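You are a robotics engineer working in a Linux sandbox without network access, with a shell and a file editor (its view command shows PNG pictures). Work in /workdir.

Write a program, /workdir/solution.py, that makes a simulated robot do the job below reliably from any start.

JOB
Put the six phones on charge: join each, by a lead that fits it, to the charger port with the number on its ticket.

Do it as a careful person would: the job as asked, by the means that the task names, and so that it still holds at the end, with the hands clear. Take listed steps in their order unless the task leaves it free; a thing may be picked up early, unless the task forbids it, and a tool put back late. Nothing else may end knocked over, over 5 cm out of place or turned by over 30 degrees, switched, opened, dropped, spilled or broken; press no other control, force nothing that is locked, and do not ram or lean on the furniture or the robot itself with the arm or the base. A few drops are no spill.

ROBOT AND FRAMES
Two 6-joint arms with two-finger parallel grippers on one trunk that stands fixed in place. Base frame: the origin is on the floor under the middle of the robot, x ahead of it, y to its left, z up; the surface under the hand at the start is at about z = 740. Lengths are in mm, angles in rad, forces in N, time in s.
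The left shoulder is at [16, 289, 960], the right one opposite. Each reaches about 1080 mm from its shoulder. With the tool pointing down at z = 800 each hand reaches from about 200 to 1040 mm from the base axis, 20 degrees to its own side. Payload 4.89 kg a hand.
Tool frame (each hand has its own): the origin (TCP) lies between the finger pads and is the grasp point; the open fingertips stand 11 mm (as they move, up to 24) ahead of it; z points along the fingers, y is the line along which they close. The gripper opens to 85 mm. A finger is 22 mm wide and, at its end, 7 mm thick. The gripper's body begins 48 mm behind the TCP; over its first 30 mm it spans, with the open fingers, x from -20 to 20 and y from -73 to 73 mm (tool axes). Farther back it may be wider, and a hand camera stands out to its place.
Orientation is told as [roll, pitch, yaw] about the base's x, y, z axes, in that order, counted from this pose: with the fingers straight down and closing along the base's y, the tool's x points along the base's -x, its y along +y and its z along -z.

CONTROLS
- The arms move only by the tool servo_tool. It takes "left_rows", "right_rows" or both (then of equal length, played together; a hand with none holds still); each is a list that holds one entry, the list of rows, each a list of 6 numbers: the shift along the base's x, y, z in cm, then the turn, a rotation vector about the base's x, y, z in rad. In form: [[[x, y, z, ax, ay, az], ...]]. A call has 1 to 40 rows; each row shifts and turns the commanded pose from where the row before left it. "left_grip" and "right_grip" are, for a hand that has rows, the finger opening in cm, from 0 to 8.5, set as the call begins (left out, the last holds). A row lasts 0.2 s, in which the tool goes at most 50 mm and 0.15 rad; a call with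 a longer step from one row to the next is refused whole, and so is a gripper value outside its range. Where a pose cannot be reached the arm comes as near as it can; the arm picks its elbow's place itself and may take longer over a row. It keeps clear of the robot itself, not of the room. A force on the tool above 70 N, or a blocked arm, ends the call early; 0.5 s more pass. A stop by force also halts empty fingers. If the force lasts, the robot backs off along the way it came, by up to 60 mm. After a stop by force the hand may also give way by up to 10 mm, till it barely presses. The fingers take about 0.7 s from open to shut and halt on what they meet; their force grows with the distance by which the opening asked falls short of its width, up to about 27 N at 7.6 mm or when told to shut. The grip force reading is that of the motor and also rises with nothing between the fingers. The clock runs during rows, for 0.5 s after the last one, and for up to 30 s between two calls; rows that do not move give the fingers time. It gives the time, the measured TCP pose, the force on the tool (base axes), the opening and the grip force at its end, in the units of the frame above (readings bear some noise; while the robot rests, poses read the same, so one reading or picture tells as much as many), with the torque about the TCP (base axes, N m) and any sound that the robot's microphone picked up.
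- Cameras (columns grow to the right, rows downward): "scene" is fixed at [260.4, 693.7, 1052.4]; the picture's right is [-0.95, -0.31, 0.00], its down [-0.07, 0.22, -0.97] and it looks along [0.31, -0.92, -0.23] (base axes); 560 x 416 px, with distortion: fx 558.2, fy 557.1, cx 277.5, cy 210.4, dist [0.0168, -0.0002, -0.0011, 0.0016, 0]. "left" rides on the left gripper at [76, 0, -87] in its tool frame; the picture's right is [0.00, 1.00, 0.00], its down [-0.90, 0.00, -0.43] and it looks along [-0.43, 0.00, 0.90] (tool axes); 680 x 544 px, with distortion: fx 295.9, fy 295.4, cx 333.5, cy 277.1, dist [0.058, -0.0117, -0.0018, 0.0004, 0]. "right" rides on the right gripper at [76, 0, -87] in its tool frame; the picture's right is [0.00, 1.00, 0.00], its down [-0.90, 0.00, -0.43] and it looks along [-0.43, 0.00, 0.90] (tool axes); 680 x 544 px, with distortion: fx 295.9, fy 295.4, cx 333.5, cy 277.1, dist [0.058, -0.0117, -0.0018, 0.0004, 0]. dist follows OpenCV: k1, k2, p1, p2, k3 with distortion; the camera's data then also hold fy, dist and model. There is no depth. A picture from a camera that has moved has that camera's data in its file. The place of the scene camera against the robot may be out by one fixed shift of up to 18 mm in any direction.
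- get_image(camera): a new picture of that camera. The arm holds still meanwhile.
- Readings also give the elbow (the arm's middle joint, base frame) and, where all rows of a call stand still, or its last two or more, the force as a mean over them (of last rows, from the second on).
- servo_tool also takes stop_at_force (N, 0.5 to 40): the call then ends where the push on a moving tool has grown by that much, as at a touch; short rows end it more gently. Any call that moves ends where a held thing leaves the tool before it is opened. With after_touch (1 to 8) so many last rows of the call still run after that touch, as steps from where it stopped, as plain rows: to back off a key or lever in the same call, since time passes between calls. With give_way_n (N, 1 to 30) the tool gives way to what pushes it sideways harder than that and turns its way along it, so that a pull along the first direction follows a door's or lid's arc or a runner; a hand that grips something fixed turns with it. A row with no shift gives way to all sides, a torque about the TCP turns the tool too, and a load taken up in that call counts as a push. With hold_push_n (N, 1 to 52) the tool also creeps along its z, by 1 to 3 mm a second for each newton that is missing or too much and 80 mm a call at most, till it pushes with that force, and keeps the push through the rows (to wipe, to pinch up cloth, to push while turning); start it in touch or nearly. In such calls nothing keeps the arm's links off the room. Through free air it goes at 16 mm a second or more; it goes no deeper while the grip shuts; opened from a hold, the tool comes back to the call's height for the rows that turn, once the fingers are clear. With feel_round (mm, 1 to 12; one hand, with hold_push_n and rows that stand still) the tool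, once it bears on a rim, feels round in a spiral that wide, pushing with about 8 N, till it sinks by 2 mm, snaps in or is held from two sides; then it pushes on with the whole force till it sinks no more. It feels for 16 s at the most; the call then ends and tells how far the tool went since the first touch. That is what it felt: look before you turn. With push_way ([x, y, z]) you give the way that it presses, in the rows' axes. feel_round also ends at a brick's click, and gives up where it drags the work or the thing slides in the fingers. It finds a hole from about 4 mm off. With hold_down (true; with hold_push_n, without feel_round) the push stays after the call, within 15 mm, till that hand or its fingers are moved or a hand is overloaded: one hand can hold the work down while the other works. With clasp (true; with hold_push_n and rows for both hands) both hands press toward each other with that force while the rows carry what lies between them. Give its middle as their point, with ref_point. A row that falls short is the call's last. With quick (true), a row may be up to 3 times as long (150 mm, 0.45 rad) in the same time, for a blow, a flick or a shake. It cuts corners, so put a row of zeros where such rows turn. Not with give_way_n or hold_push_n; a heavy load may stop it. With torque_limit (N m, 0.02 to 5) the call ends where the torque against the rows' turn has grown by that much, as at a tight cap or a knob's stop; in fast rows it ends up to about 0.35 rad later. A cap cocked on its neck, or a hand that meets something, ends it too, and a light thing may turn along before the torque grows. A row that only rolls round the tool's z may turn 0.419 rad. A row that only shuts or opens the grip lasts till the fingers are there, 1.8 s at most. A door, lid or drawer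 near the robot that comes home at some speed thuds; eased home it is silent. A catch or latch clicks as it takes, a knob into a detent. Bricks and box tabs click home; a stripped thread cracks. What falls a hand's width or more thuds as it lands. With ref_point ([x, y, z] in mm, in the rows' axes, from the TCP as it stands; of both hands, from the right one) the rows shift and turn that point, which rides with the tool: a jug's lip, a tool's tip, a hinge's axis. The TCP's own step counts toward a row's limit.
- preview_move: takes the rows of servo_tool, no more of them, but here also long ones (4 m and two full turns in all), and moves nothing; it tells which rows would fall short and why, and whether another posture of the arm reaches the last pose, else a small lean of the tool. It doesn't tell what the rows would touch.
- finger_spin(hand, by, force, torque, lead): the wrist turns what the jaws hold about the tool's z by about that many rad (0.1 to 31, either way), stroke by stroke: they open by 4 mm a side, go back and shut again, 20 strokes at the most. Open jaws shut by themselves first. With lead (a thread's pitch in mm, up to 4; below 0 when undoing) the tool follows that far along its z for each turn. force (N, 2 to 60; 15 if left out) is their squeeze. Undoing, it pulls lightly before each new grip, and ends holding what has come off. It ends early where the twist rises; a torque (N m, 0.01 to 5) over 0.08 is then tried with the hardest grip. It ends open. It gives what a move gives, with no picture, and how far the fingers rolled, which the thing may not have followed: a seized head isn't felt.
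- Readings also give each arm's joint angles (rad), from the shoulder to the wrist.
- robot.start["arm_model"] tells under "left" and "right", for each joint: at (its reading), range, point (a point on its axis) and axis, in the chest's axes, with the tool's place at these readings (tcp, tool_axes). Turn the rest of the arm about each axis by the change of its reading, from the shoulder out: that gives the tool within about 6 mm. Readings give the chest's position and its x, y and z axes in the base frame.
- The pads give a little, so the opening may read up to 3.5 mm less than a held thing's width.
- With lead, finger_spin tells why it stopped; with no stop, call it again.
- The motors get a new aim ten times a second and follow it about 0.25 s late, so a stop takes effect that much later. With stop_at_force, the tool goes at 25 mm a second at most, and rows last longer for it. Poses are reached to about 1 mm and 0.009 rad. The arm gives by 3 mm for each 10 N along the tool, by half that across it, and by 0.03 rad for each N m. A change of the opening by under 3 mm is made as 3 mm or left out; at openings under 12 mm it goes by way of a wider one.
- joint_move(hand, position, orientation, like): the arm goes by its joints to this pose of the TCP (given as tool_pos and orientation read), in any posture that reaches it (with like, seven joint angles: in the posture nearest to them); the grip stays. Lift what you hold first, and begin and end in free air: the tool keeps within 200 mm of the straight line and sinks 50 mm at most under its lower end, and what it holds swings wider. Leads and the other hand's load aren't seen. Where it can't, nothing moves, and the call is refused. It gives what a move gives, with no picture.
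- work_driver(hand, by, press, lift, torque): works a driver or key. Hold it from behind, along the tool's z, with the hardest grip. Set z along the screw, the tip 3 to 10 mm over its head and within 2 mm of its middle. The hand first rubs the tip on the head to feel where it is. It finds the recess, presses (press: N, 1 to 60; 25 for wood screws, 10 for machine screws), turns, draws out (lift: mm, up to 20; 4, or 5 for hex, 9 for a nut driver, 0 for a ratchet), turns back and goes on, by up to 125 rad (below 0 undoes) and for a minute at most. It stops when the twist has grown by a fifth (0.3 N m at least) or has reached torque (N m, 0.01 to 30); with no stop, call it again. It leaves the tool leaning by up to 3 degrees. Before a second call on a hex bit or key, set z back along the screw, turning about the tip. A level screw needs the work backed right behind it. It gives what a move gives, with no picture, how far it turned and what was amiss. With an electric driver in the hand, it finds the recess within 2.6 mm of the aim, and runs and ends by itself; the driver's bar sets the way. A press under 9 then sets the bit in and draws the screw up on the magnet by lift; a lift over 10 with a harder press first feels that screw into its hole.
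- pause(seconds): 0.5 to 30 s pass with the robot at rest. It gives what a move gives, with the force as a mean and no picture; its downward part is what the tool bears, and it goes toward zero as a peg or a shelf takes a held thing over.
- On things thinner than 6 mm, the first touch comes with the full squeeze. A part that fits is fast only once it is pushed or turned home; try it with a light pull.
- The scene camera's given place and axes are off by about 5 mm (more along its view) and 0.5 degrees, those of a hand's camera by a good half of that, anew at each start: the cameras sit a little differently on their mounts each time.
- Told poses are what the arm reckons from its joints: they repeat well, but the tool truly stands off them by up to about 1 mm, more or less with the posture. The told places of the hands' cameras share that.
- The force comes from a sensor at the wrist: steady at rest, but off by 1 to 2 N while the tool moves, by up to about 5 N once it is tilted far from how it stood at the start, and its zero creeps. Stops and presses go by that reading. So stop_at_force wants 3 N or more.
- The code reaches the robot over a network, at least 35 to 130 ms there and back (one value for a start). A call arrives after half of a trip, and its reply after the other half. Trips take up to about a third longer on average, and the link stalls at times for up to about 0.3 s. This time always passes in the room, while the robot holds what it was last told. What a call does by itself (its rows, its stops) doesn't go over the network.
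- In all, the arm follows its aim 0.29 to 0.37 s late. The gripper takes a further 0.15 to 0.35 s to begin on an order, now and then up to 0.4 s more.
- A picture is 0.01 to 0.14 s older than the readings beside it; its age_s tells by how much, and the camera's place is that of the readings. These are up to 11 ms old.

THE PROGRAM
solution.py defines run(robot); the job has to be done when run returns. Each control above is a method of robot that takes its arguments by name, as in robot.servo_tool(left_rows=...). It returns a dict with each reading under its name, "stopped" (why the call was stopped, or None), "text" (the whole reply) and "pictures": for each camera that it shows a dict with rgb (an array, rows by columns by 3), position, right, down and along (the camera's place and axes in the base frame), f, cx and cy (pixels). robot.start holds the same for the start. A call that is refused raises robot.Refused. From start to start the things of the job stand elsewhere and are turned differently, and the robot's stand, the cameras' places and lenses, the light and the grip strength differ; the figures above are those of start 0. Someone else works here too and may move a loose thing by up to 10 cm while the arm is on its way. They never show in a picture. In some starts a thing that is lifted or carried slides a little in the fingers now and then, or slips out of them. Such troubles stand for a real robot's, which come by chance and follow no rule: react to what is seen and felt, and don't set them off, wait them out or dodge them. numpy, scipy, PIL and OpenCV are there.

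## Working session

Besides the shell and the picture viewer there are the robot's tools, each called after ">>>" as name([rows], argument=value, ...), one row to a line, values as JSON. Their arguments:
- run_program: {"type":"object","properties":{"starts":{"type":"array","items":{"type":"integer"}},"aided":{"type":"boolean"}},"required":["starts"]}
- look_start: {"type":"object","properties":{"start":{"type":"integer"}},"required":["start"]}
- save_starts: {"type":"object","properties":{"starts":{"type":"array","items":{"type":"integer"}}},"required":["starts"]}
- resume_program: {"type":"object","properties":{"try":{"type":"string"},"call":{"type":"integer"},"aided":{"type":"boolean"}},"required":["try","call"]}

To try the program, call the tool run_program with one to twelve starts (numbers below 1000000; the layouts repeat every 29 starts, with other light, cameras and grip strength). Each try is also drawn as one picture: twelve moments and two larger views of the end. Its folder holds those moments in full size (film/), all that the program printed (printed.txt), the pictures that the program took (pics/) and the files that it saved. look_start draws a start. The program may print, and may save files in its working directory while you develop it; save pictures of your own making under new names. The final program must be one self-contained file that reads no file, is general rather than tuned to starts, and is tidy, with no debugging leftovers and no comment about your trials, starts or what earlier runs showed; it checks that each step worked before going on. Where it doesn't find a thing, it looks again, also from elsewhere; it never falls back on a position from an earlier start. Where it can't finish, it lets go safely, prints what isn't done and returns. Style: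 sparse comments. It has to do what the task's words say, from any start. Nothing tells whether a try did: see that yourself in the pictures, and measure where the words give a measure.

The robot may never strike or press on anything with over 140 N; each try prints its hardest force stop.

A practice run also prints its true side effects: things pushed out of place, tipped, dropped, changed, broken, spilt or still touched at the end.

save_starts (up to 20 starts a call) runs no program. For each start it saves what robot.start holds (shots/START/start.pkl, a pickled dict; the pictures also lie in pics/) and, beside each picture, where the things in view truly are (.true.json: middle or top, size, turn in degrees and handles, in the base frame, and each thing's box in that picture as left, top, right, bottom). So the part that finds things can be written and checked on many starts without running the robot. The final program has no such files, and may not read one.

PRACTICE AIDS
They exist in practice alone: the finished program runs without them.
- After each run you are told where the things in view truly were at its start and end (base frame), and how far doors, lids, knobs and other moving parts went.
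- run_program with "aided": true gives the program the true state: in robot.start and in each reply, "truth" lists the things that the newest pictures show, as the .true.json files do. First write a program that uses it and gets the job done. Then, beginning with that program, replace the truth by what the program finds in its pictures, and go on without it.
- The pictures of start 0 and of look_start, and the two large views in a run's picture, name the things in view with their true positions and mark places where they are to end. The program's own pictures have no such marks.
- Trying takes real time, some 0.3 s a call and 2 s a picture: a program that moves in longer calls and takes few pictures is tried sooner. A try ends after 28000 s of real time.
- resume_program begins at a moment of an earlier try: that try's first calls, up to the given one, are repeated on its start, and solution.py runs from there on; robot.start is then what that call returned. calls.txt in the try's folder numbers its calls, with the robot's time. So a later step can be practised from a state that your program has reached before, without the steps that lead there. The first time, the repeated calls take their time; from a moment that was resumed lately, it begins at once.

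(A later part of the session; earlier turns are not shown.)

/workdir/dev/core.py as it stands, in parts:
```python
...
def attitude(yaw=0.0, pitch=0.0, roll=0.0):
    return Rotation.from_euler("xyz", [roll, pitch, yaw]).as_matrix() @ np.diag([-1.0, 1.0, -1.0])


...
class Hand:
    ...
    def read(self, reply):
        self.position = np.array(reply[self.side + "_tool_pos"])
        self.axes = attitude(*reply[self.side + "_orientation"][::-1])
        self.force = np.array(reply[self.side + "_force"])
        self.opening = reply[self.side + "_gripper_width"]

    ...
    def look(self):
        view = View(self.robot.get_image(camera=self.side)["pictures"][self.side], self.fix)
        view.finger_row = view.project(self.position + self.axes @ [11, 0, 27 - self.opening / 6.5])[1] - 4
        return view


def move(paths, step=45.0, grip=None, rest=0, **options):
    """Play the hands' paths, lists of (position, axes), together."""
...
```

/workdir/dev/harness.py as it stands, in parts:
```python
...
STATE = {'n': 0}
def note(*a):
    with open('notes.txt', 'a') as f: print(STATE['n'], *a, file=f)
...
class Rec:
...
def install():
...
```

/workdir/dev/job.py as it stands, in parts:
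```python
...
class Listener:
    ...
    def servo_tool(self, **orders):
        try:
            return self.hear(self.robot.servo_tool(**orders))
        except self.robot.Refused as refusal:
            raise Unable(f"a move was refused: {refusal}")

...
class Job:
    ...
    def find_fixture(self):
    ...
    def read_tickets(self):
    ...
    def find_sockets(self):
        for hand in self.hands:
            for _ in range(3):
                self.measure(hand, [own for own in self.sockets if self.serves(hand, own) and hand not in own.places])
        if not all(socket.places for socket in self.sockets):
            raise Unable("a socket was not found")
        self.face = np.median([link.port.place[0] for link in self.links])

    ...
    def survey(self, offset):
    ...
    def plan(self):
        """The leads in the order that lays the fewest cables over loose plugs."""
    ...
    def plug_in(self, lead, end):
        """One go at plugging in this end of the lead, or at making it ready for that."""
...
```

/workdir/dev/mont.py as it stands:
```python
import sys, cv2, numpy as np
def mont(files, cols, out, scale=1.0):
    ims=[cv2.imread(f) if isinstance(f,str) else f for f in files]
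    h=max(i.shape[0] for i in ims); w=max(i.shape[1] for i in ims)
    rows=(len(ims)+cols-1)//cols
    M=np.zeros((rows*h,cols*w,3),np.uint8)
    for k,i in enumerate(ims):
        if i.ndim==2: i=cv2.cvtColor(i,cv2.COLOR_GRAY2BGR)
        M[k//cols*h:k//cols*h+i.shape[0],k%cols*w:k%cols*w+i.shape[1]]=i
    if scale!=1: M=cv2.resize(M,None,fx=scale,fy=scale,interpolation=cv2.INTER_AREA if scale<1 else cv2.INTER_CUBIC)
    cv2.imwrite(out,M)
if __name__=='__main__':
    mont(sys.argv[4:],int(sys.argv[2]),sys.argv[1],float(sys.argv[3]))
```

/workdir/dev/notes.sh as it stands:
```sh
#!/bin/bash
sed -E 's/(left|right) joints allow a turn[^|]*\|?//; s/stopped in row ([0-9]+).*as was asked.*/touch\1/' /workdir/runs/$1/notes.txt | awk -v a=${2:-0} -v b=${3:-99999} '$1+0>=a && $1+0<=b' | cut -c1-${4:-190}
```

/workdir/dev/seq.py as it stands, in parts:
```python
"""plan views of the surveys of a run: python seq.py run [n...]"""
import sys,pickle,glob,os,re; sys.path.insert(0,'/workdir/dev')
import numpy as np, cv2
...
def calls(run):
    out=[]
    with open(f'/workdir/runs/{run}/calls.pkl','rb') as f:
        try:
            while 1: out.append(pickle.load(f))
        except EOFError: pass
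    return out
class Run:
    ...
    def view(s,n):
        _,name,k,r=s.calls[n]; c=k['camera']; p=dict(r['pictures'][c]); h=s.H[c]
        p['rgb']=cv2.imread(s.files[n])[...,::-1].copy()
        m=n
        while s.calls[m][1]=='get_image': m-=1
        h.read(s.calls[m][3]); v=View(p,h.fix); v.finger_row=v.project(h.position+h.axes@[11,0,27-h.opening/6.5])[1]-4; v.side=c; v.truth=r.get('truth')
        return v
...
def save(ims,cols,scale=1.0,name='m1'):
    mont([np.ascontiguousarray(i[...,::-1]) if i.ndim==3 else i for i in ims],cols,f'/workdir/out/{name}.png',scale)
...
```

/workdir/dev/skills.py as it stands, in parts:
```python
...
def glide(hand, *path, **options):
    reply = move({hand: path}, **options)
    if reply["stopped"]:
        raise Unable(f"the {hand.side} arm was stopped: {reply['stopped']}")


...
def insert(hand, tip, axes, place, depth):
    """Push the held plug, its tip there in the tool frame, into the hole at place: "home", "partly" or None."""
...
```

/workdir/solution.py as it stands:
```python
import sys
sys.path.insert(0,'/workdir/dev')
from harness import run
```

View /workdir/out/m1.png

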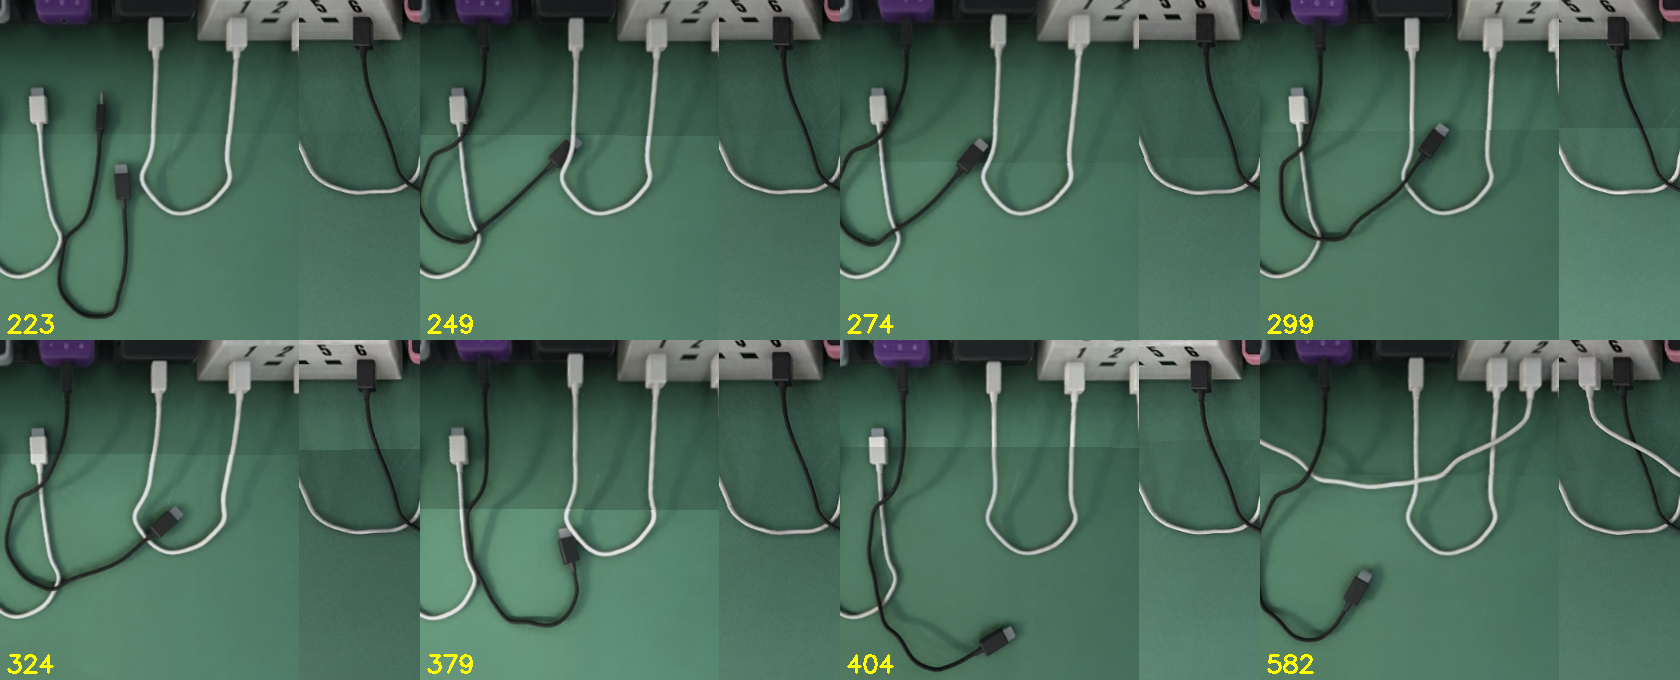

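```bash
cd /workdir/dev; cat > t10.py <<'E'
import sys
from seq import *
R=Run(sys.argv[1]); key=sys.argv[2]
for n in map(int,sys.argv[3:]):
    r=R.calls[n][3]
    for t in r.get('truth',[]):
        if key in t['name']: print(n,{k:v for k,v in t.items() if k not in('box',)})
E
python t10.py 020_start21 "wide" 229 255 330 588 | cut -c1-330
python - <<'E'
import sys; sys.path.insert(0,'/workdir/dev')
from seq import *
R=Run('020_start21')
ims=[]
for n in sorted(R.files):
    if n in(330,588) or 336<=n<=341 or 594<=n<=599 or 705<=n<=709 or 569<=n<=573:
        v=R.view(n); print(n)
        im=v.rgb[190:430,213:453]
        im=cv2.resize(np.clip(im*1.4,0,255).astype(np.uint8),None,fx=2,fy=2,interpolation=cv2.INTER_CUBIC)
        cv2.putText(im,str(n),(6,30),0,.8,(255,255,0),2); ims.append(im)
save(ims,3)
E
```

```text
229 {'name': 'wide plug', 'centre': [707.0, 191.0, 744.0], 'size': [16.0, 9.0, 44.0], 'yaw': -87.0, 'tilt': 90, 'foot_top_z': [740.0, 749.0]}
229 {'name': 'wide plug', 'centre': [631.0, 107.0, 744.0], 'size': [16.0, 9.0, 44.0], 'yaw': -85.0, 'tilt': 90, 'foot_top_z': [740.0, 749.0]}
229 {'name': 'wide plug', 'centre': [765.0, 5.0, 772.0], 'size': [16.0, 9.0, 44.0], 'yaw': -90.0, 'tilt': 90, 'foot_top_z': [767.0, 777.0]}
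229 {'name': 'wide plug', 'centre': [765.0, -55.0, 772.0], 'size': [16.0, 9.0, 44.0], 'yaw': -90.0, 'tilt': 90, 'foot_top_z': [767.0, 777.0]}
229 {'name': 'wide plug', 'centre': [765.0, -145.0, 772.0], 'size': [16.0, 9.0, 44.0], 'yaw': -90.0, 'tilt': 90, 'foot_top_z': [767.0, 777.0]}
255 {'name': 'wide plug', 'centre': [707.0, 191.0, 744.0], 'size': [16.0, 9.0, 44.0], 'yaw': -87.0, 'tilt': 90, 'foot_top_z': [740.0, 749.0]}
255 {'name': 'wide plug', 'centre': [663.0, 87.0, 745.0], 'size': [16.0, 9.0, 44.0], 'yaw': -136.0, 'tilt': 90, 'foot_top_z': [740.0, 749.0]}
255 {'name': 'wide plug', 'centre': [765.0, 5.0, 772.0], 'size': [16.0, 9.0, 44.0], 'yaw': -90.0, 'tilt': 90, 'foot_top_z': [767.0, 777.0]}
255 {'name': 'wide plug', 'centre': [765.0, -55.0, 772.0], 'size': [16.0, 9.0, 44.0], 'yaw': -90.0, 'tilt': 90, 'foot_top_z': [767.0, 777.0]}
255 {'name': 'wide plug', 'centre': [765.0, -145.0, 772.0], 'size': [16.0, 9.0, 44.0], 'yaw': -90.0, 'tilt': 90, 'foot_top_z': [767.0, 777.0]}
330 {'name': 'wide plug', 'centre': [707.0, 191.0, 744.0], 'size': [16.0, 9.0, 44.0], 'yaw': -87.0, 'tilt': 90, 'foot_top_z': [740.0, 749.0]}
330 {'name': 'wide plug', 'centre': [633.0, 66.0, 746.0], 'size': [16.0, 9.0, 44.0], 'yaw': -139.0, 'tilt': 85, 'foot_top_z': [739.0, 752.0]}
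330 {'name': 'wide plug', 'centre': [765.0, 5.0, 772.0], 'size': [16.0, 9.0, 44.0], 'yaw': -90.0, 'tilt': 90, 'foot_top_z': [767.0, 777.0]}
330 {'name': 'wide plug', 'centre': [765.0, -55.0, 772.0], 'size': [16.0, 9.0, 44.0], 'yaw': -90.0, 'tilt': 90, 'foot_top_z': [767.0, 777.0]}
330 {'name': 'wide plug', 'centre': [765.0, -145.0, 772.0], 'size': [16.0, 9.0, 44.0], 'yaw': -90.0, 'tilt': 90, 'foot_top_z': [767.0, 777.0]}
588 {'name': 'wide plug', 'centre': [765.0, -25.0, 772.0], 'size': [16.0, 9.0, 44.0], 'yaw': -90.0, 'tilt': 90, 'foot_top_z': [767.0, 777.0]}
588 {'name': 'wide plug', 'centre': [567.0, 133.0, 746.0], 'size': [16.0, 9.0, 44.0], 'yaw': -119.0, 'tilt': 90, 'foot_top_z': [740.0, 753.0]}
588 {'name': 'wide plug', 'centre': [765.0, 5.0, 772.0], 'size': [16.0, 9.0, 44.0], 'yaw': -90.0, 'tilt': 90, 'foot_top_z': [767.0, 777.0]}
588 {'name': 'wide plug', 'centre': [765.0, -55.0, 772.0], 'size': [16.0, 9.0, 44.0], 'yaw': -90.0, 'tilt': 91, 'foot_top_z': [767.0, 777.0]}
588 {'name': 'wide plug', 'centre': [765.0, -145.0, 772.0], 'size': [16.0, 9.0, 44.0], 'yaw': -90.0, 'tilt': 90, 'foot_top_z': [767.0, 777.0]}
330
340
573
588
598
708
```

View /workdir/out/m1.png

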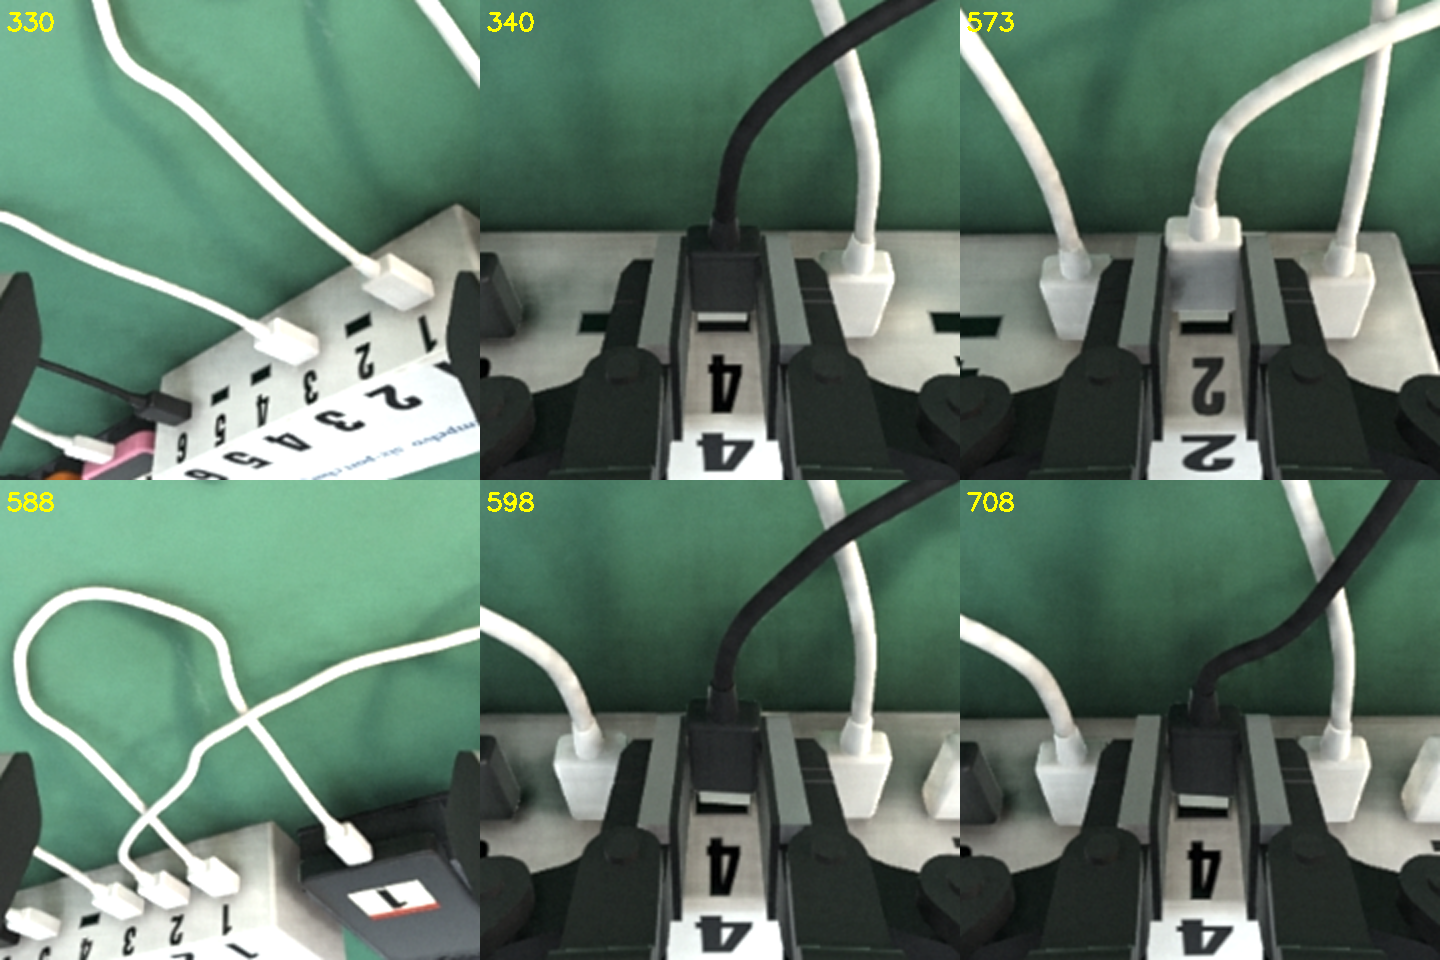

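```bash
cd /workdir/dev; ./notes.sh 020_start25 365 665 150 | grep -v "^[0-9]* *link[0-9] \|touch[0-9]$\|touch10$\|centre\|survey" | head -80; ./notes.sh 020_start25 960 985 150 | grep -v "^[0-9]* *link[0-9] "; ls ../runs/020_start25/state_* | sed 's/.*state_//; s/.pkl//' | sort -n | tr '\n' ' '
```

```text
369 close <b.wide 814.9,-253.2 -1d s0.68> TRUE wide  [814.0, -253.0, 744.0] -1d t0
374 take right grip([ 814.9 -253.2] -1d w16 p-0.35) -> table 740.57 width 16.0
380    . r [ 849.1 -144.4  794.7] F [-0.5  0.  -2. ] w 16.0  touch12
383    . r [ 849.  -145.5  797.1] F [-2.5  0.2  1. ] w 16.0  touch11
386    . r [ 851.1 -144.7  794.6] F [-2.8 -0.3  1.6] w 16.0  touch13
389    . r [ 851.6 -144.4  795.1] F [-3.7 -1.5 -0.5] w 16.0  touch13
392    . r [ 849.2 -146.7  795.5] F [-1.7 -0.2  0.5] w 16.0  touch12
395    . r [ 849.  -145.   799.7] F [-1.  -0.2 -0.1] w 16.0  touch12
398    . r [ 849.  -144.7  791.1] F [-3.  -0.1  1. ] w 16.0  touch11
399 insert -> None
412 measure -> ([wide r[ 879.1 -145.   772.7]])
412 plug_in UNABLE the plug did not go in
418 plug_in <-  lead6(<b.round 887.0,-308.6 0d s1.00 IN><b.wide 802.2,-251.9 3d s0.87> m40) 1
424 close <b.wide 801.7,-251.9 3d s0.66> TRUE wide  [801.0, -252.0, 744.0] 3d t0
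429 take right grip([ 801.7 -251.9] 3d w16 p-0.35) -> table 740.47 width 16.0
435    . r [ 857.7 -145.1  795.3] F [-2.4  0.  -0.8] w 16.0  heard: snap | touch17
435 insert -> home
443 clear_away <-  lead2(<w.flat 829.7,232.7 23d s0.97><w.wide 850.2,185.1 23d s0.98> m40) 1
449 close <w.wide 850.1,184.7 22d s0.82> TRUE wide  [850.0, 185.0, 744.0] 23d t0
457 take left grip([807.6 166.5] 25d w5 p0) -> table 740.8 width 3.2
462 shift -> <w.wide 829.6,195.9 6d s1.00>
468 plug_in <-  lead4(<b.round 788.3,126.2 23d s0.77><b.wide 763.3,101.9 34d s0.67> m40) 0
474 close <b.round 788.6,126.9 23d s0.52> TRUE round [791.0, 128.0, 744.0] 23d t0
482 take UNABLE the fingers closed on nothing
482 shift UNABLE the fingers closed on nothing
482 plug_in UNABLE the fingers closed on nothing
490 plug_in <-  lead4(<b.round 788.8,127.8 25d s0.86><b.wide 763.7,101.5 32d s0.65> m40) 0
496 close <b.round 789.2,127.1 26d s0.57> TRUE round [791.0, 129.0, 744.0] 24d t0
504 take left grip([709.2  94.2] 21d w5 p0) -> table 740.6 width 2.4
509 shift -> <b.round 761.2,138.4 17d s1.00>
515 plug_in <-  lead4(<b.round 761.9,133.4 14d s0.87><b.wide 765.4,108.1 35d s0.88> m40) 0
521 close <b.round 762.6,133.5 14d s0.53> TRUE round [765.0, 135.0, 744.0] 13d t0
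529 take left grip([736.5 126.6] 14d w5 p0) -> table 740.4 width 6.0
534 shift -> <b.round 715.4,119.6 1d s1.00>
540 plug_in <-  lead4(<b.round 720.7,124.6 17d s0.89><b.wide 765.7,107.7 34d s0.83> m40) 0
546 close <b.round 721.5,124.3 18d s0.52> TRUE round [724.0, 126.0, 744.0] 17d t0
551 take left grip([721.5 124.3] 18d w9 p-0.35) -> table 740.47 width 8.8
557    . l [854.  159.7 794.2] F [-0.8  0.9 -1.2] w 8.8  heard: snap | touch19
557 insert -> home
565 plug_in <-  lead4(<b.round 883.4,165.4 0d s1.00 IN><b.wide 808.1,109.4 8d s0.65> m40) 1
571 close <b.wide 807.6,109.3 7d s0.63> TRUE wide  [807.0, 110.0, 747.0] 7d t7
576 take left grip([807.6 109.3] 7d w16 p-0.35) -> table 739.87 width 16.0
582    . l [849.3 -85.6 795.7] F [-2.6  1.   0.6] w 16.0  touch13
585    . l [849.8 -85.7 796.4] F [-3.6 -0.5 -1.3] w 16.0  touch14
588    . l [847.3 -85.4 792.5] F [-1.8  0.8 -0.9] w 16.0  touch11
597    . l [849.9 -85.7 796.7] F [-2.2  0.6 -2.7] w 16.0  touch14
600    . l [847.3 -85.6 790.4] F [-1.3  0.8 -1.4] w 16.0  touch11
601 insert -> None
614 measure -> ([wide l[878.6 -85.2 771. ] r[878.8 -84.9 772.6]])
614 plug_in UNABLE the plug did not go in
620 plug_in <-  lead4(<b.round 886.1,162.9 0d s1.00 IN><b.wide 840.3,98.8 -23d s0.52> m40) 1
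626 close <b.wide 835.9,100.0 -20d up6.8 t-24 s0.59> TRUE wide  [835.0, 100.0, 750.0] -20d t24
634 take left grip([812.9 108.9] -20d w5 p0) -> table 740.6 width 5.6
639 shift -> <b.wide 789.4,115.9 -1d s1.00>
645 plug_in <-  lead4(<b.round 883.1,169.3 0d s1.00 IN><b.wide 801.1,125.5 -10d s0.56> m40) 1
651 close <b.wide 803.5,123.7 -4d up7.7 t-27 s0.57> TRUE wide  [803.0, 124.0, 751.0] -4d t26
659 take left grip([740.7 101.5] 85d w5 p0) -> table 740.5 width 2.4
661    . l [655.1 221.1 771.6] F [ 0.6 -0.2  0.1] w 2.0  heard: pop
664 shift -> <b.wide 714.6,246.1 -2d s1.00>
965 close <b.wide 671.6,207.8 71d up2.5 t-12 s0.38> TRUE wide  [671.0, 209.0, 747.0] 72d t11
968    . l [669.3 199.  766.3] F [-0.7  0.7  1.4] w 24.4  touch8
970 take left grip([671.6 207.8] 71d w16 p-0.35) -> table 740.17 width 16.0
976    . l [840.3 -85.1 790.1] F [-1.4  1.8  0.1] w 16.4  touch8
978    . l [846.9 -85.3 784. ] F [-1.4  1.7 -0.1] w 16.0  touch16
978 insert -> partly
44 67 90 115 140 163 186 211 237 263 286 312 337 363 418 443 468 490 515 540 565 620 645 679 704 729 755 780 796 812 832 857 882 907 933 959 993 1018 1043 1049 1055 1061 1067 1073 1079 1085 1091 1097 1103 1109 1115 
```

```bash
cd /workdir/dev; python - <<'E'
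import sys; sys.path.insert(0,'/workdir/dev')
from seq import *
R=Run('020_start25')
ims=[]
for n in sorted(R.files):
    if 376<=n<=380 or 431<=n<=435 or 578<=n<=582 or 972<=n<=976:
        v=R.view(n); print(n)
        h=R.H[v.side]
        for t in v.truth:
            if 'plug' in t['name'] and np.linalg.norm(t['centre']-h.position)<40: print(t, np.round(h.position,1))
        im=v.rgb[250:410,263:403]
        im=cv2.resize(np.clip(255*(im/255)**0.6,0,255).astype(np.uint8),None,fx=3,fy=3,interpolation=cv2.INTER_CUBIC)
        cv2.putText(im,str(n),(6,30),0,.8,(255,255,0),2); ims.append(im)
save(ims,4)
R=Run('020_start21')
for n in (340,598,708,573):
    v=R.view(n); h=R.H[v.side]
    for t in v.truth:
        if 'plug' in t['name'] and np.linalg.norm(t['centre']-h.position)<30: print(n,t, np.round(h.position,1))
E
```

```text
379
{'name': 'wide plug', 'centre': [851.0, -144.0, 772.0], 'size': [16.0, 9.0, 44.0], 'yaw': -90.0, 'tilt': 95, 'foot_top_z': [766.0, 779.0]} [ 843.4 -144.4  796.1]
434
{'name': 'wide plug', 'centre': [852.0, -145.0, 772.0], 'size': [16.0, 9.0, 44.0], 'yaw': -90.0, 'tilt': 90, 'foot_top_z': [768.0, 777.0]} [ 844.3 -145.   795.3]
581
{'name': 'wide plug', 'centre': [853.0, -85.0, 773.0], 'size': [16.0, 9.0, 44.0], 'yaw': -90.0, 'tilt': 84, 'foot_top_z': [766.0, 780.0]} [843.8 -85.3 794.6]
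975
{'name': 'wide plug', 'centre': [857.0, -85.0, 773.0], 'size': [16.0, 9.0, 44.0], 'yaw': -87.0, 'tilt': 108, 'foot_top_z': [761.0, 785.0]} [839.8 -85.3 790.4]
340 {'name': 'wide plug', 'centre': [753.0, -85.0, 774.0], 'size': [16.0, 9.0, 44.0], 'yaw': -91.0, 'tilt': 85, 'foot_top_z': [767.0, 780.0]} [745.  -85.  795.7]
598 {'name': 'wide plug', 'centre': [752.0, -85.0, 773.0], 'size': [16.0, 9.0, 44.0], 'yaw': -89.0, 'tilt': 90, 'foot_top_z': [768.0, 778.0]} [744.5 -84.6 795.4]
708 {'name': 'wide plug', 'centre': [752.0, -85.0, 773.0], 'size': [16.0, 9.0, 44.0], 'yaw': -90.0, 'tilt': 90, 'foot_top_z': [768.0, 778.0]} [742.6 -84.9 795.1]
573 {'name': 'wide plug', 'centre': [751.0, -26.0, 772.0], 'size': [16.0, 9.0, 44.0], 'yaw': -90.0, 'tilt': 90, 'foot_top_z': [768.0, 777.0]} [743.8 -26.  795.4]
```

View /workdir/out/m1.png

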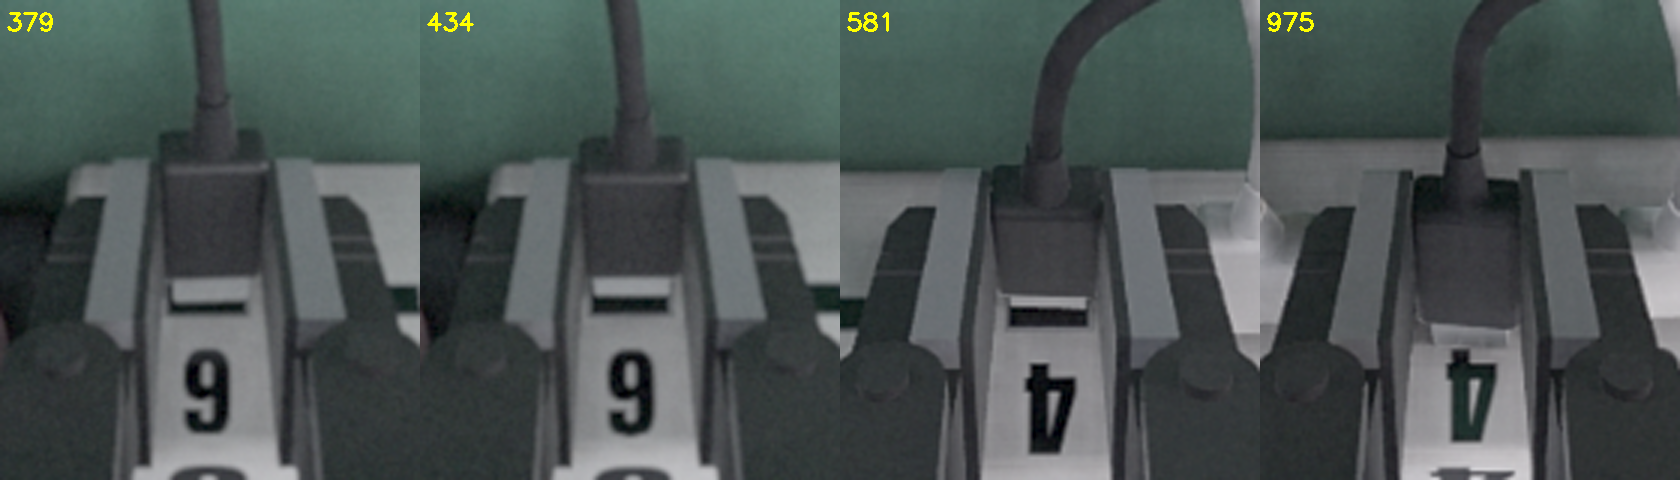

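```bash
cd /workdir/dev; cat > exp2.py <<'E'
"""Dev: tolerance of the sockets"""
import os, numpy as np, harness, job, skills, core
from harness import note, STATE, Rec
from job import *
class Done(Exception): pass
def ticket():
    for i in range(99):
        try: os.close(os.open(f'/tmp/ticket{i}', os.O_CREAT | os.O_EXCL)); return i
        except FileExistsError: pass
def truth(hand):
    hand.look(); T=[t for t in STATE['truth'] if 'plug' in t['name']]
    if not T: return ''
    t=min(T,key=lambda t: np.linalg.norm(t['centre']-hand.position)); return f"rel {t['centre']-hand.position} yaw {t['yaw']} tilt {t['tilt']}"
def trial(hand, tip, axes, place, depth, err, mode):
    side, up, pitch, roll = err
    ax = attitude(0, np.radians(pitch), np.radians(roll)) @ attitude() @ axes
    mouth = place + [0, side, up] - ax @ tip
    glide(hand, (mouth - [4, 0, 0], ax), step=6, rest=2)
    snaps = hand.robot.snaps; out = []
    if mode == 'plain':
        move({hand: [(mouth + [depth + 6, 0, 0], ax)]}, step=1.2, stop_at_force=22)
        out.append(f'{hand.position - mouth} F{hand.force} {"SNAP" if hand.robot.snaps > snaps else ""}')
    else:
        move({hand: [(mouth + [depth + 6, 0, 0], ax)]}, step=1.2, stop_at_force=8)
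        out.append(f'{hand.position[0] - mouth[0]:.1f}')
        at = np.zeros(3)
        for radius in (0.06, 0.12, 0.18):
            if hand.robot.snaps > snaps: break
            ang = np.linspace(0, 2*np.pi, 17)
            pts = np.c_[radius*np.sin(ang), radius*np.cos(ang), 0*ang]
            pts = np.r_[[(at+pts[0])/2], pts]
            rows = [[0,0,0,*map(float,d)] for d in np.diff(np.r_[[at], pts], axis=0)]; at = pts[-1]
            r = hand.robot.servo_tool(**{hand.side+'_rows':[rows]}, hold_push_n=float(mode), push_way=[1,0,0], ref_point=list(map(float, hand.axes@tip)))
            hand.read(r); hand.aim, hand.aim_axes = hand.position, hand.axes
            out.append(f'r{radius}: {hand.position + hand.axes@tip - place} F{hand.force} {"SNAP" if hand.robot.snaps > snaps else ""} {(r["stopped"] or "")[:40]}')
    snapped = hand.robot.snaps > snaps
    move({hand: [(hand.position - [14, 0, 0], hand.axes)]}, step=2, rest=2)
    hand.aim, hand.aim_axes = hand.position, hand.axes
    glide(hand, (place - axes @ tip - [6, 0, 0], axes), step=6, rest=2)
    note('TRIAL', mode, err, *out, '|', truth(hand))
def run(robot):
    i = ticket(); kind = ('wide', 'flat', 'round')[i % 3]; variant = i // 3
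    harness.install(); j = Job(Rec(robot)); j.find_fixture(); j.read_tickets(); j.find_sockets(); j.survey(np.zeros(3)); q = j.plan()
    lead = next(l for l in q if l.link.number == (6 if kind == 'round' else 1)); end = int(kind == 'wide')
    E = [[(0,0,0,0),(0,1,0,0),(0,-1,0,0),(0,1.6,0,0),(0,-1.6,0,0),(1.6,0,0,0),(0,0,3,0),(0,0,-3,0),(0,0,0,4),(0,0,0,-4),(0,0,5,0),(0,0,-5,0),(0,0,0,8),(0,0,0,-8),(0,0,8,0),(0,0,-8,0),(0,0,0,12),(0,0,12,0),(0,0,-12,0),(0,2.4,0,0),(0,-2.4,0,0)],
         [(0,0,5,0),(0,0,-5,0),(0,0,0,8),(0,1,8,0),(0,-1,-8,0),(0,0,6,6),(0,0,0,-12),(0,1.6,0,0),(0,0,12,0),(0,0,-12,0)]]
    def insert(hand, tip, axes, place, depth):
        glide(hand, (place - axes @ tip - [8, 0, 0], axes), step=12, rest=2)
        note('TRIAL', kind, truth(hand))
        for err in E[min(variant,1)]: trial(hand, tip, axes, place, depth, err, ['plain', 12, 20][variant])
        raise Done
    job.insert = insert
    try: j.plug_in(lead, end)
    except Done: pass
    print(kind, variant)
E
rm -f /tmp/ticket*; printf "import sys\nsys.path.insert(0,'/workdir/dev')\nfrom exp2 import run\n" > ../solution.py
```

```text
(no output)
```

>>> run_program(starts=[24,27,53,56,82,85,111,114,140], aided=true)

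```text
start 24: the program ran to its end; ended at 282 s after 135 calls; force stops 0; side effects: charge2 lead a is still touched; picture: runs/021_start24/film.png
truly, at the start (base frame, mm): white charging lead middle [518.0, 218.0, 742.0]; wide plug middle [599.0, 155.0, 744.0], turned -113.0 degrees; small flat plug middle [619.0, 203.0, 744.0], turned -113.0 degrees; black charging lead middle [569.0, 76.0, 742.0]; wide plug middle [672.0, 73.0, 744.0], turned -78.0 degrees; round pin plug middle [664.0, 124.0, 744.0], turned -78.0 degrees; white charging lead middle [510.0, -62.0, 742.0]; wide plug middle [607.0, -97.0, 744.0], turned -96.0 degrees; small flat plug middle [611.0, -46.0, 744.0], turned -96.0 degrees; white charging lead middle [597.0, -178.0, 742.0]; wide plug middle [700.0, -174.0, 744.0], turned -103.0 degrees; small flat plug middle [687.0, -225.0, 744.0], turned -103.0 degrees; black charging lead middle [592.0, -294.0, 742.0]; wide plug middle [693.0, -313.0, 744.0], turned -116.0 degrees; round pin plug middle [672.0, -361.0, 744.0], turned -116.0 degrees; white charging lead middle [443.0, -382.0, 742.0]
truly, at the end (base frame, mm): white charging lead middle [518.0, 218.0, 742.0]; wide plug middle [599.0, 155.0, 744.0], turned -113.0 degrees; small flat plug middle [619.0, 203.0, 744.0], turned -113.0 degrees; black charging lead middle [569.0, 76.0, 742.0]; wide plug middle [672.0, 73.0, 744.0], turned -78.0 degrees; round pin plug middle [664.0, 124.0, 744.0], turned -78.0 degrees; white charging lead middle [589.0, -42.0, 746.0]; wide plug middle [690.0, -45.0, 770.0], turned -90.0 degrees; small flat plug middle [679.0, -33.0, 744.0], turned -102.0 degrees; white charging lead middle [597.0, -178.0, 742.0]; wide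 plug middle [700.0, -174.0, 744.0], turned -103.0 degrees; small flat plug middle [687.0, -225.0, 744.0], turned -103.0 degrees; black charging lead middle [592.0, -294.0, 742.0]; wide plug middle [693.0, -313.0, 744.0], turned -116.0 degrees; round pin plug middle [672.0, -361.0, 744.0], turned -116.0 degrees; white charging lead middle [443.0, -382.0, 742.0]
wide 2

start 27: the program ran to its end; ended at 287 s after 139 calls; force stops 0; side effects: charge2 lead a is still touched; picture: runs/021_start27/film.png
truly, at the start (base frame, mm): white charging lead middle [515.0, 264.0, 742.0]; wide plug middle [602.0, 208.0, 744.0], turned -108.0 degrees; small flat plug middle [617.0, 257.0, 744.0], turned -108.0 degrees; black charging lead middle [473.0, 160.0, 742.0]; wide plug middle [564.0, 111.0, 744.0], turned -104.0 degrees; round pin plug middle [579.0, 160.0, 744.0], turned -104.0 degrees; white charging lead middle [481.0, 39.0, 742.0]; wide plug middle [555.0, -33.0, 744.0], turned -120.0 degrees; small flat plug middle [580.0, 13.0, 744.0], turned -120.0 degrees; white charging lead middle [554.0, -107.0, 742.0]; wide plug middle [654.0, -129.0, 744.0], turned -117.0 degrees; small flat plug middle [629.0, -175.0, 744.0], turned -117.0 degrees; black charging lead middle [477.0, -260.0, 742.0]; wide plug middle [579.0, -249.0, 744.0], turned -98.0 degrees; round pin plug middle [573.0, -301.0, 744.0], turned -98.0 degrees; white charging lead middle [515.0, -367.0, 742.0]
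truly, at the end (base frame, mm): white charging lead middle [515.0, 264.0, 742.0]; wide plug middle [602.0, 208.0, 744.0], turned -108.0 degrees; small flat plug middle [617.0, 257.0, 744.0], turned -108.0 degrees; black charging lead middle [473.0, 160.0, 742.0]; wide plug middle [564.0, 111.0, 744.0], turned -104.0 degrees; round pin plug middle [579.0, 160.0, 744.0], turned -104.0 degrees; white charging lead middle [542.0, -2.0, 748.0]; wide plug middle [646.0, 5.0, 771.0], turned -90.0 degrees; small flat plug middle [627.0, 23.0, 744.0], turned -92.0 degrees; white charging lead middle [554.0, -107.0, 742.0]; wide plug middle [654.0, -129.0, 744.0], turned -117.0 degrees; small flat plug middle [629.0, -175.0, 744.0], turned -117.0 degrees; black charging lead middle [477.0, -260.0, 742.0]; wide plug middle [579.0, -249.0, 744.0], turned -98.0 degrees; round pin plug middle [573.0, -301.0, 744.0], turned -98.0 degrees; white charging lead middle [515.0, -367.0, 742.0]
wide 1

start 53: the program ran to its end; ended at 299 s after 164 calls; force stops 0; side effects: charge4 lead b is still touched; picture: runs/021_start53/film.png
truly, at the start (base frame, mm): white charging lead middle [518.0, 219.0, 742.0]; wide plug middle [599.0, 155.0, 744.0], turned -113.0 degrees; small flat plug middle [619.0, 203.0, 744.0], turned -113.0 degrees; black charging lead middle [569.0, 77.0, 742.0]; wide plug middle [672.0, 73.0, 744.0], turned -78.0 degrees; round pin plug middle [663.0, 124.0, 744.0], turned -78.0 degrees; white charging lead middle [510.0, -62.0, 742.0]; wide plug middle [607.0, -97.0, 744.0], turned -95.0 degrees; small flat plug middle [611.0, -45.0, 744.0], turned -95.0 degrees; white charging lead middle [597.0, -177.0, 742.0]; wide plug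 middle [700.0, -174.0, 744.0], turned -103.0 degrees; small flat plug middle [687.0, -224.0, 744.0], turned -103.0 degrees; black charging lead middle [592.0, -293.0, 742.0]; wide plug middle [693.0, -313.0, 744.0], turned -116.0 degrees; round pin plug middle [673.0, -361.0, 744.0], turned -116.0 degrees; white charging lead middle [443.0, -381.0, 742.0]
truly, at the end (base frame, mm): white charging lead middle [518.0, 219.0, 742.0]; wide plug middle [599.0, 155.0, 744.0], turned -113.0 degrees; small flat plug middle [619.0, 203.0, 744.0], turned -113.0 degrees; black charging lead middle [569.0, 77.0, 742.0]; wide plug middle [672.0, 73.0, 744.0], turned -78.0 degrees; round pin plug middle [663.0, 124.0, 744.0], turned -78.0 degrees; white charging lead middle [510.0, -62.0, 742.0]; wide plug middle [607.0, -97.0, 744.0], turned -95.0 degrees; small flat plug middle [611.0, -45.0, 744.0], turned -95.0 degrees; white charging lead middle [597.0, -177.0, 742.0]; wide plug middle [700.0, -174.0, 744.0], turned -103.0 degrees; small flat plug middle [687.0, -224.0, 744.0], turned -103.0 degrees; black charging lead middle [598.0, -333.0, 748.0]; wide plug middle [696.0, -315.0, 744.0], turned -97.0 degrees; round pin plug middle [698.0, -350.0, 772.0], turned -90.0 degrees; white charging lead middle [443.0, -381.0, 742.0]
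round 0

start 56: the program ran to its end; ended at 292 s after 139 calls; force stops 0; side effects: charge2 lead b is still touched; picture: runs/021_start56/film.png
truly, at the start (base frame, mm): white charging lead middle [515.0, 264.0, 742.0]; wide plug middle [602.0, 208.0, 744.0], turned -108.0 degrees; small flat plug middle [617.0, 257.0, 744.0], turned -108.0 degrees; black charging lead middle [473.0, 160.0, 742.0]; wide plug middle [564.0, 111.0, 744.0], turned -104.0 degrees; round pin plug middle [579.0, 160.0, 744.0], turned -104.0 degrees; white charging lead middle [481.0, 39.0, 742.0]; wide plug middle [555.0, -33.0, 744.0], turned -120.0 degrees; small flat plug middle [580.0, 13.0, 744.0], turned -120.0 degrees; white charging lead middle [554.0, -107.0, 742.0]; wide plug middle [654.0, -129.0, 744.0], turned -117.0 degrees; small flat plug middle [629.0, -175.0, 744.0], turned -117.0 degrees; black charging lead middle [477.0, -260.0, 742.0]; wide plug middle [579.0, -249.0, 744.0], turned -98.0 degrees; round pin plug middle [573.0, -301.0, 744.0], turned -98.0 degrees; white charging lead middle [515.0, -367.0, 742.0]
truly, at the end (base frame, mm): white charging lead middle [515.0, 264.0, 742.0]; wide plug middle [602.0, 208.0, 744.0], turned -108.0 degrees; small flat plug middle [617.0, 257.0, 744.0], turned -108.0 degrees; black charging lead middle [473.0, 160.0, 742.0]; wide plug middle [564.0, 111.0, 744.0], turned -104.0 degrees; round pin plug middle [579.0, 160.0, 744.0], turned -104.0 degrees; white charging lead middle [532.0, 77.0, 751.0]; wide plug middle [563.0, -35.0, 744.0], turned -149.0 degrees; small flat plug middle [649.0, 78.0, 773.0], turned -90.0 degrees; white charging lead middle [554.0, -107.0, 742.0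]; wide plug middle [654.0, -129.0, 744.0], turned -117.0 degrees; small flat plug middle [629.0, -175.0, 744.0], turned -117.0 degrees; black charging lead middle [477.0, -260.0, 742.0]; wide plug middle [579.0, -249.0, 744.0], turned -98.0 degrees; round pin plug middle [573.0, -301.0, 744.0], turned -98.0 degrees; white charging lead middle [515.0, -367.0, 742.0]
flat 1

start 82: the program ran to its end; ended at 264 s after 164 calls; force stops 0; side effects: charge2 lead a is still touched; picture: runs/021_start82/film.png
truly, at the start (base frame, mm): white charging lead middle [518.0, 218.0, 742.0]; wide plug middle [599.0, 155.0, 744.0], turned -113.0 degrees; small flat plug middle [619.0, 203.0, 744.0], turned -113.0 degrees; black charging lead middle [569.0, 76.0, 742.0]; wide plug middle [672.0, 73.0, 744.0], turned -78.0 degrees; round pin plug middle [664.0, 124.0, 744.0], turned -78.0 degrees; white charging lead middle [510.0, -62.0, 742.0]; wide plug middle [607.0, -97.0, 744.0], turned -96.0 degrees; small flat plug middle [611.0, -46.0, 744.0], turned -96.0 degrees; white charging lead middle [597.0, -178.0, 742.0]; wide plug middle [700.0, -174.0, 744.0], turned -103.0 degrees; small flat plug middle [687.0, -225.0, 744.0], turned -103.0 degrees; black charging lead middle [592.0, -294.0, 742.0]; wide plug middle [693.0, -313.0, 744.0], turned -116.0 degrees; round pin plug middle [672.0, -361.0, 744.0], turned -116.0 degrees; white charging lead middle [443.0, -382.0, 742.0]
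truly, at the end (base frame, mm): white charging lead middle [518.0, 218.0, 742.0]; wide plug middle [599.0, 155.0, 744.0], turned -113.0 degrees; small flat plug middle [619.0, 203.0, 744.0], turned -113.0 degrees; black charging lead middle [569.0, 76.0, 742.0]; wide plug middle [672.0, 73.0, 744.0], turned -78.0 degrees; round pin plug middle [664.0, 124.0, 744.0], turned -78.0 degrees; white charging lead middle [591.0, -42.0, 750.0]; wide plug middle [698.0, -45.0, 771.0], turned -90.0 degrees; small flat plug middle [677.0, -30.0, 744.0], turned -103.0 degrees; white charging lead middle [597.0, -178.0, 742.0]; wide plug middle [700.0, -174.0, 744.0], turned -103.0 degrees; small flat plug middle [687.0, -225.0, 744.0], turned -103.0 degrees; black charging lead middle [592.0, -294.0, 742.0]; wide plug middle [693.0, -313.0, 744.0], turned -116.0 degrees; round pin plug middle [672.0, -361.0, 744.0], turned -116.0 degrees; white charging lead middle [443.0, -382.0, 742.0]
wide 0

start 85: the program ran to its end; ended at 329 s after 139 calls; force stops 0; side effects: charge4 lead b is still touched; picture: runs/021_start85/film.png
truly, at the start (base frame, mm): white charging lead middle [515.0, 264.0, 742.0]; wide plug middle [602.0, 208.0, 744.0], turned -108.0 degrees; small flat plug middle [617.0, 257.0, 744.0], turned -108.0 degrees; black charging lead middle [473.0, 160.0, 742.0]; wide plug middle [564.0, 111.0, 744.0], turned -104.0 degrees; round pin plug middle [579.0, 160.0, 744.0], turned -104.0 degrees; white charging lead middle [481.0, 39.0, 742.0]; wide plug middle [555.0, -33.0, 744.0], turned -120.0 degrees; small flat plug middle [580.0, 13.0, 744.0], turned -120.0 degrees; white charging lead middle [554.0, -107.0, 742.0];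 wide plug middle [654.0, -129.0, 744.0], turned -117.0 degrees; small flat plug middle [629.0, -175.0, 744.0], turned -117.0 degrees; black charging lead middle [477.0, -260.0, 742.0]; wide plug middle [579.0, -249.0, 744.0], turned -98.0 degrees; round pin plug middle [573.0, -301.0, 744.0], turned -98.0 degrees; white charging lead middle [515.0, -367.0, 742.0]
truly, at the end (base frame, mm): white charging lead middle [515.0, 264.0, 742.0]; wide plug middle [602.0, 208.0, 744.0], turned -108.0 degrees; small flat plug middle [617.0, 257.0, 744.0], turned -108.0 degrees; black charging lead middle [473.0, 160.0, 742.0]; wide plug middle [564.0, 111.0, 744.0], turned -104.0 degrees; round pin plug middle [579.0, 160.0, 744.0], turned -104.0 degrees; white charging lead middle [481.0, 39.0, 742.0]; wide plug middle [555.0, -33.0, 744.0], turned -120.0 degrees; small flat plug middle [580.0, 13.0, 744.0], turned -120.0 degrees; white charging lead middle [554.0, -107.0, 742.0]; wide plug middle [654.0, -129.0, 744.0], turned -117.0 degrees; small flat plug middle [629.0, -175.0, 744.0], turned -118.0 degrees; black charging lead middle [553.0, -275.0, 751.0]; wide plug middle [649.0, -200.0, 744.0], turned -56.0 degrees; round pin plug middle [646.0, -300.0, 779.0], turned -90.0 degrees; white charging lead middle [515.0, -367.0, 742.0]
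round 1

start 111: the program ran to its end; ended at 288 s after 164 calls; force stops 0; side effects: charge2 lead b is still touched; picture: runs/021_start111/film.png
truly, at the start (base frame, mm): white charging lead middle [518.0, 218.0, 742.0]; wide plug middle [599.0, 155.0, 744.0], turned -113.0 degrees; small flat plug middle [619.0, 203.0, 744.0], turned -113.0 degrees; black charging lead middle [569.0, 76.0, 742.0]; wide plug middle [672.0, 73.0, 744.0], turned -78.0 degrees; round pin plug middle [664.0, 124.0, 744.0], turned -78.0 degrees; white charging lead middle [510.0, -62.0, 742.0]; wide plug middle [607.0, -97.0, 744.0], turned -96.0 degrees; small flat plug middle [611.0, -46.0, 744.0], turned -96.0 degrees; white charging lead middle [597.0, -178.0, 742.0]; wide plug middle [700.0, -174.0, 744.0], turned -103.0 degrees; small flat plug middle [687.0, -225.0, 744.0], turned -103.0 degrees; black charging lead middle [592.0, -294.0, 742.0]; wide plug middle [693.0, -313.0, 744.0], turned -116.0 degrees; round pin plug middle [672.0, -361.0, 744.0], turned -116.0 degrees; white charging lead middle [443.0, -382.0, 742.0]
truly, at the end (base frame, mm): white charging lead middle [518.0, 218.0, 742.0]; wide plug middle [599.0, 155.0, 744.0], turned -113.0 degrees; small flat plug middle [619.0, 203.0, 744.0], turned -113.0 degrees; black charging lead middle [569.0, 76.0, 742.0]; wide plug middle [672.0, 73.0, 744.0], turned -78.0 degrees; round pin plug middle [664.0, 124.0, 744.0], turned -78.0 degrees; white charging lead middle [581.0, 16.0, 750.0]; wide plug middle [617.0, -95.0, 744.0], turned -145.0 degrees; small flat plug middle [701.0, 27.0, 771.0], turned -90.0 degrees; white charging lead middle [597.0, -178.0, 742.0]; wide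 plug middle [700.0, -174.0, 744.0], turned -103.0 degrees; small flat plug middle [687.0, -225.0, 744.0], turned -103.0 degrees; black charging lead middle [592.0, -294.0, 742.0]; wide plug middle [693.0, -313.0, 744.0], turned -116.0 degrees; round pin plug middle [672.0, -361.0, 744.0], turned -116.0 degrees; white charging lead middle [443.0, -382.0, 742.0]
flat 0

start 114: the program ran to its end; ended at 308 s after 137 calls; force stops 0; side effects: charge4 lead b is still touched; picture: runs/021_start114/film.png
truly, at the start (base frame, mm): white charging lead middle [515.0, 264.0, 742.0]; wide plug middle [602.0, 208.0, 744.0], turned -108.0 degrees; small flat plug middle [617.0, 257.0, 744.0], turned -108.0 degrees; black charging lead middle [473.0, 160.0, 742.0]; wide plug middle [564.0, 111.0, 744.0], turned -104.0 degrees; round pin plug middle [579.0, 160.0, 744.0], turned -104.0 degrees; white charging lead middle [481.0, 39.0, 742.0]; wide plug middle [555.0, -33.0, 744.0], turned -120.0 degrees; small flat plug middle [580.0, 13.0, 744.0], turned -120.0 degrees; white charging lead middle [554.0, -107.0, 742.0]; wide plug middle [654.0, -129.0, 744.0], turned -117.0 degrees; small flat plug middle [629.0, -175.0, 744.0], turned -117.0 degrees; black charging lead middle [477.0, -260.0, 742.0]; wide plug middle [579.0, -249.0, 744.0], turned -98.0 degrees; round pin plug middle [573.0, -301.0, 744.0], turned -98.0 degrees; white charging lead middle [515.0, -367.0, 742.0]
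truly, at the end (base frame, mm): white charging lead middle [515.0, 264.0, 742.0]; wide plug middle [602.0, 208.0, 744.0], turned -108.0 degrees; small flat plug middle [617.0, 257.0, 744.0], turned -108.0 degrees; black charging lead middle [473.0, 160.0, 742.0]; wide plug middle [564.0, 111.0, 744.0], turned -104.0 degrees; round pin plug middle [579.0, 160.0, 744.0], turned -104.0 degrees; white charging lead middle [481.0, 39.0, 742.0]; wide plug middle [555.0, -33.0, 744.0], turned -120.0 degrees; small flat plug middle [580.0, 13.0, 744.0], turned -120.0 degrees; white charging lead middle [554.0, -107.0, 742.0]; wide plug middle [654.0, -129.0, 744.0], turned -117.0 degrees; small flat plug middle [629.0, -175.0, 744.0], turned -117.0 degrees; black charging lead middle [547.0, -279.0, 751.0]; wide plug middle [639.0, -204.0, 744.0], turned -56.0 degrees; round pin plug middle [643.0, -301.0, 777.0], turned -90.0 degrees; white charging lead middle [515.0, -367.0, 742.0]
round 2

start 140: the program ran to its end; ended at 279 s after 137 calls; force stops 0; side effects: charge2 lead b is still touched; picture: runs/021_start140/film.png
truly, at the start (base frame, mm): white charging lead middle [518.0, 218.0, 742.0]; wide plug middle [599.0, 155.0, 744.0], turned -113.0 degrees; small flat plug middle [619.0, 203.0, 744.0], turned -113.0 degrees; black charging lead middle [569.0, 76.0, 742.0]; wide plug middle [672.0, 73.0, 744.0], turned -78.0 degrees; round pin plug middle [664.0, 124.0, 744.0], turned -78.0 degrees; white charging lead middle [510.0, -62.0, 742.0]; wide plug middle [607.0, -97.0, 744.0], turned -96.0 degrees; small flat plug middle [611.0, -46.0, 744.0], turned -96.0 degrees; white charging lead middle [597.0, -178.0, 742.0];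 wide plug middle [700.0, -174.0, 744.0], turned -103.0 degrees; small flat plug middle [687.0, -225.0, 744.0], turned -103.0 degrees; black charging lead middle [592.0, -294.0, 742.0]; wide plug middle [693.0, -313.0, 744.0], turned -116.0 degrees; round pin plug middle [672.0, -361.0, 744.0], turned -116.0 degrees; white charging lead middle [443.0, -382.0, 742.0]
truly, at the end (base frame, mm): white charging lead middle [518.0, 218.0, 742.0]; wide plug middle [599.0, 155.0, 744.0], turned -113.0 degrees; small flat plug middle [619.0, 203.0, 744.0], turned -113.0 degrees; black charging lead middle [569.0, 76.0, 742.0]; wide plug middle [672.0, 73.0, 744.0], turned -78.0 degrees; round pin plug middle [664.0, 124.0, 744.0], turned -78.0 degrees; white charging lead middle [580.0, 15.0, 752.0]; wide plug middle [618.0, -96.0, 744.0], turned -148.0 degrees; small flat plug middle [698.0, 28.0, 772.0], turned -90.0 degrees; white charging lead middle [597.0, -178.0, 742.0]; wide plug middle [700.0, -174.0, 744.0], turned -103.0 degrees; small flat plug middle [687.0, -225.0, 744.0], turned -103.0 degrees; black charging lead middle [592.0, -294.0, 742.0]; wide plug middle [693.0, -313.0, 744.0], turned -116.0 degrees; round pin plug middle [672.0, -361.0, 744.0], turned -116.0 degrees; white charging lead middle [443.0, -382.0, 742.0]
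flat 2
```

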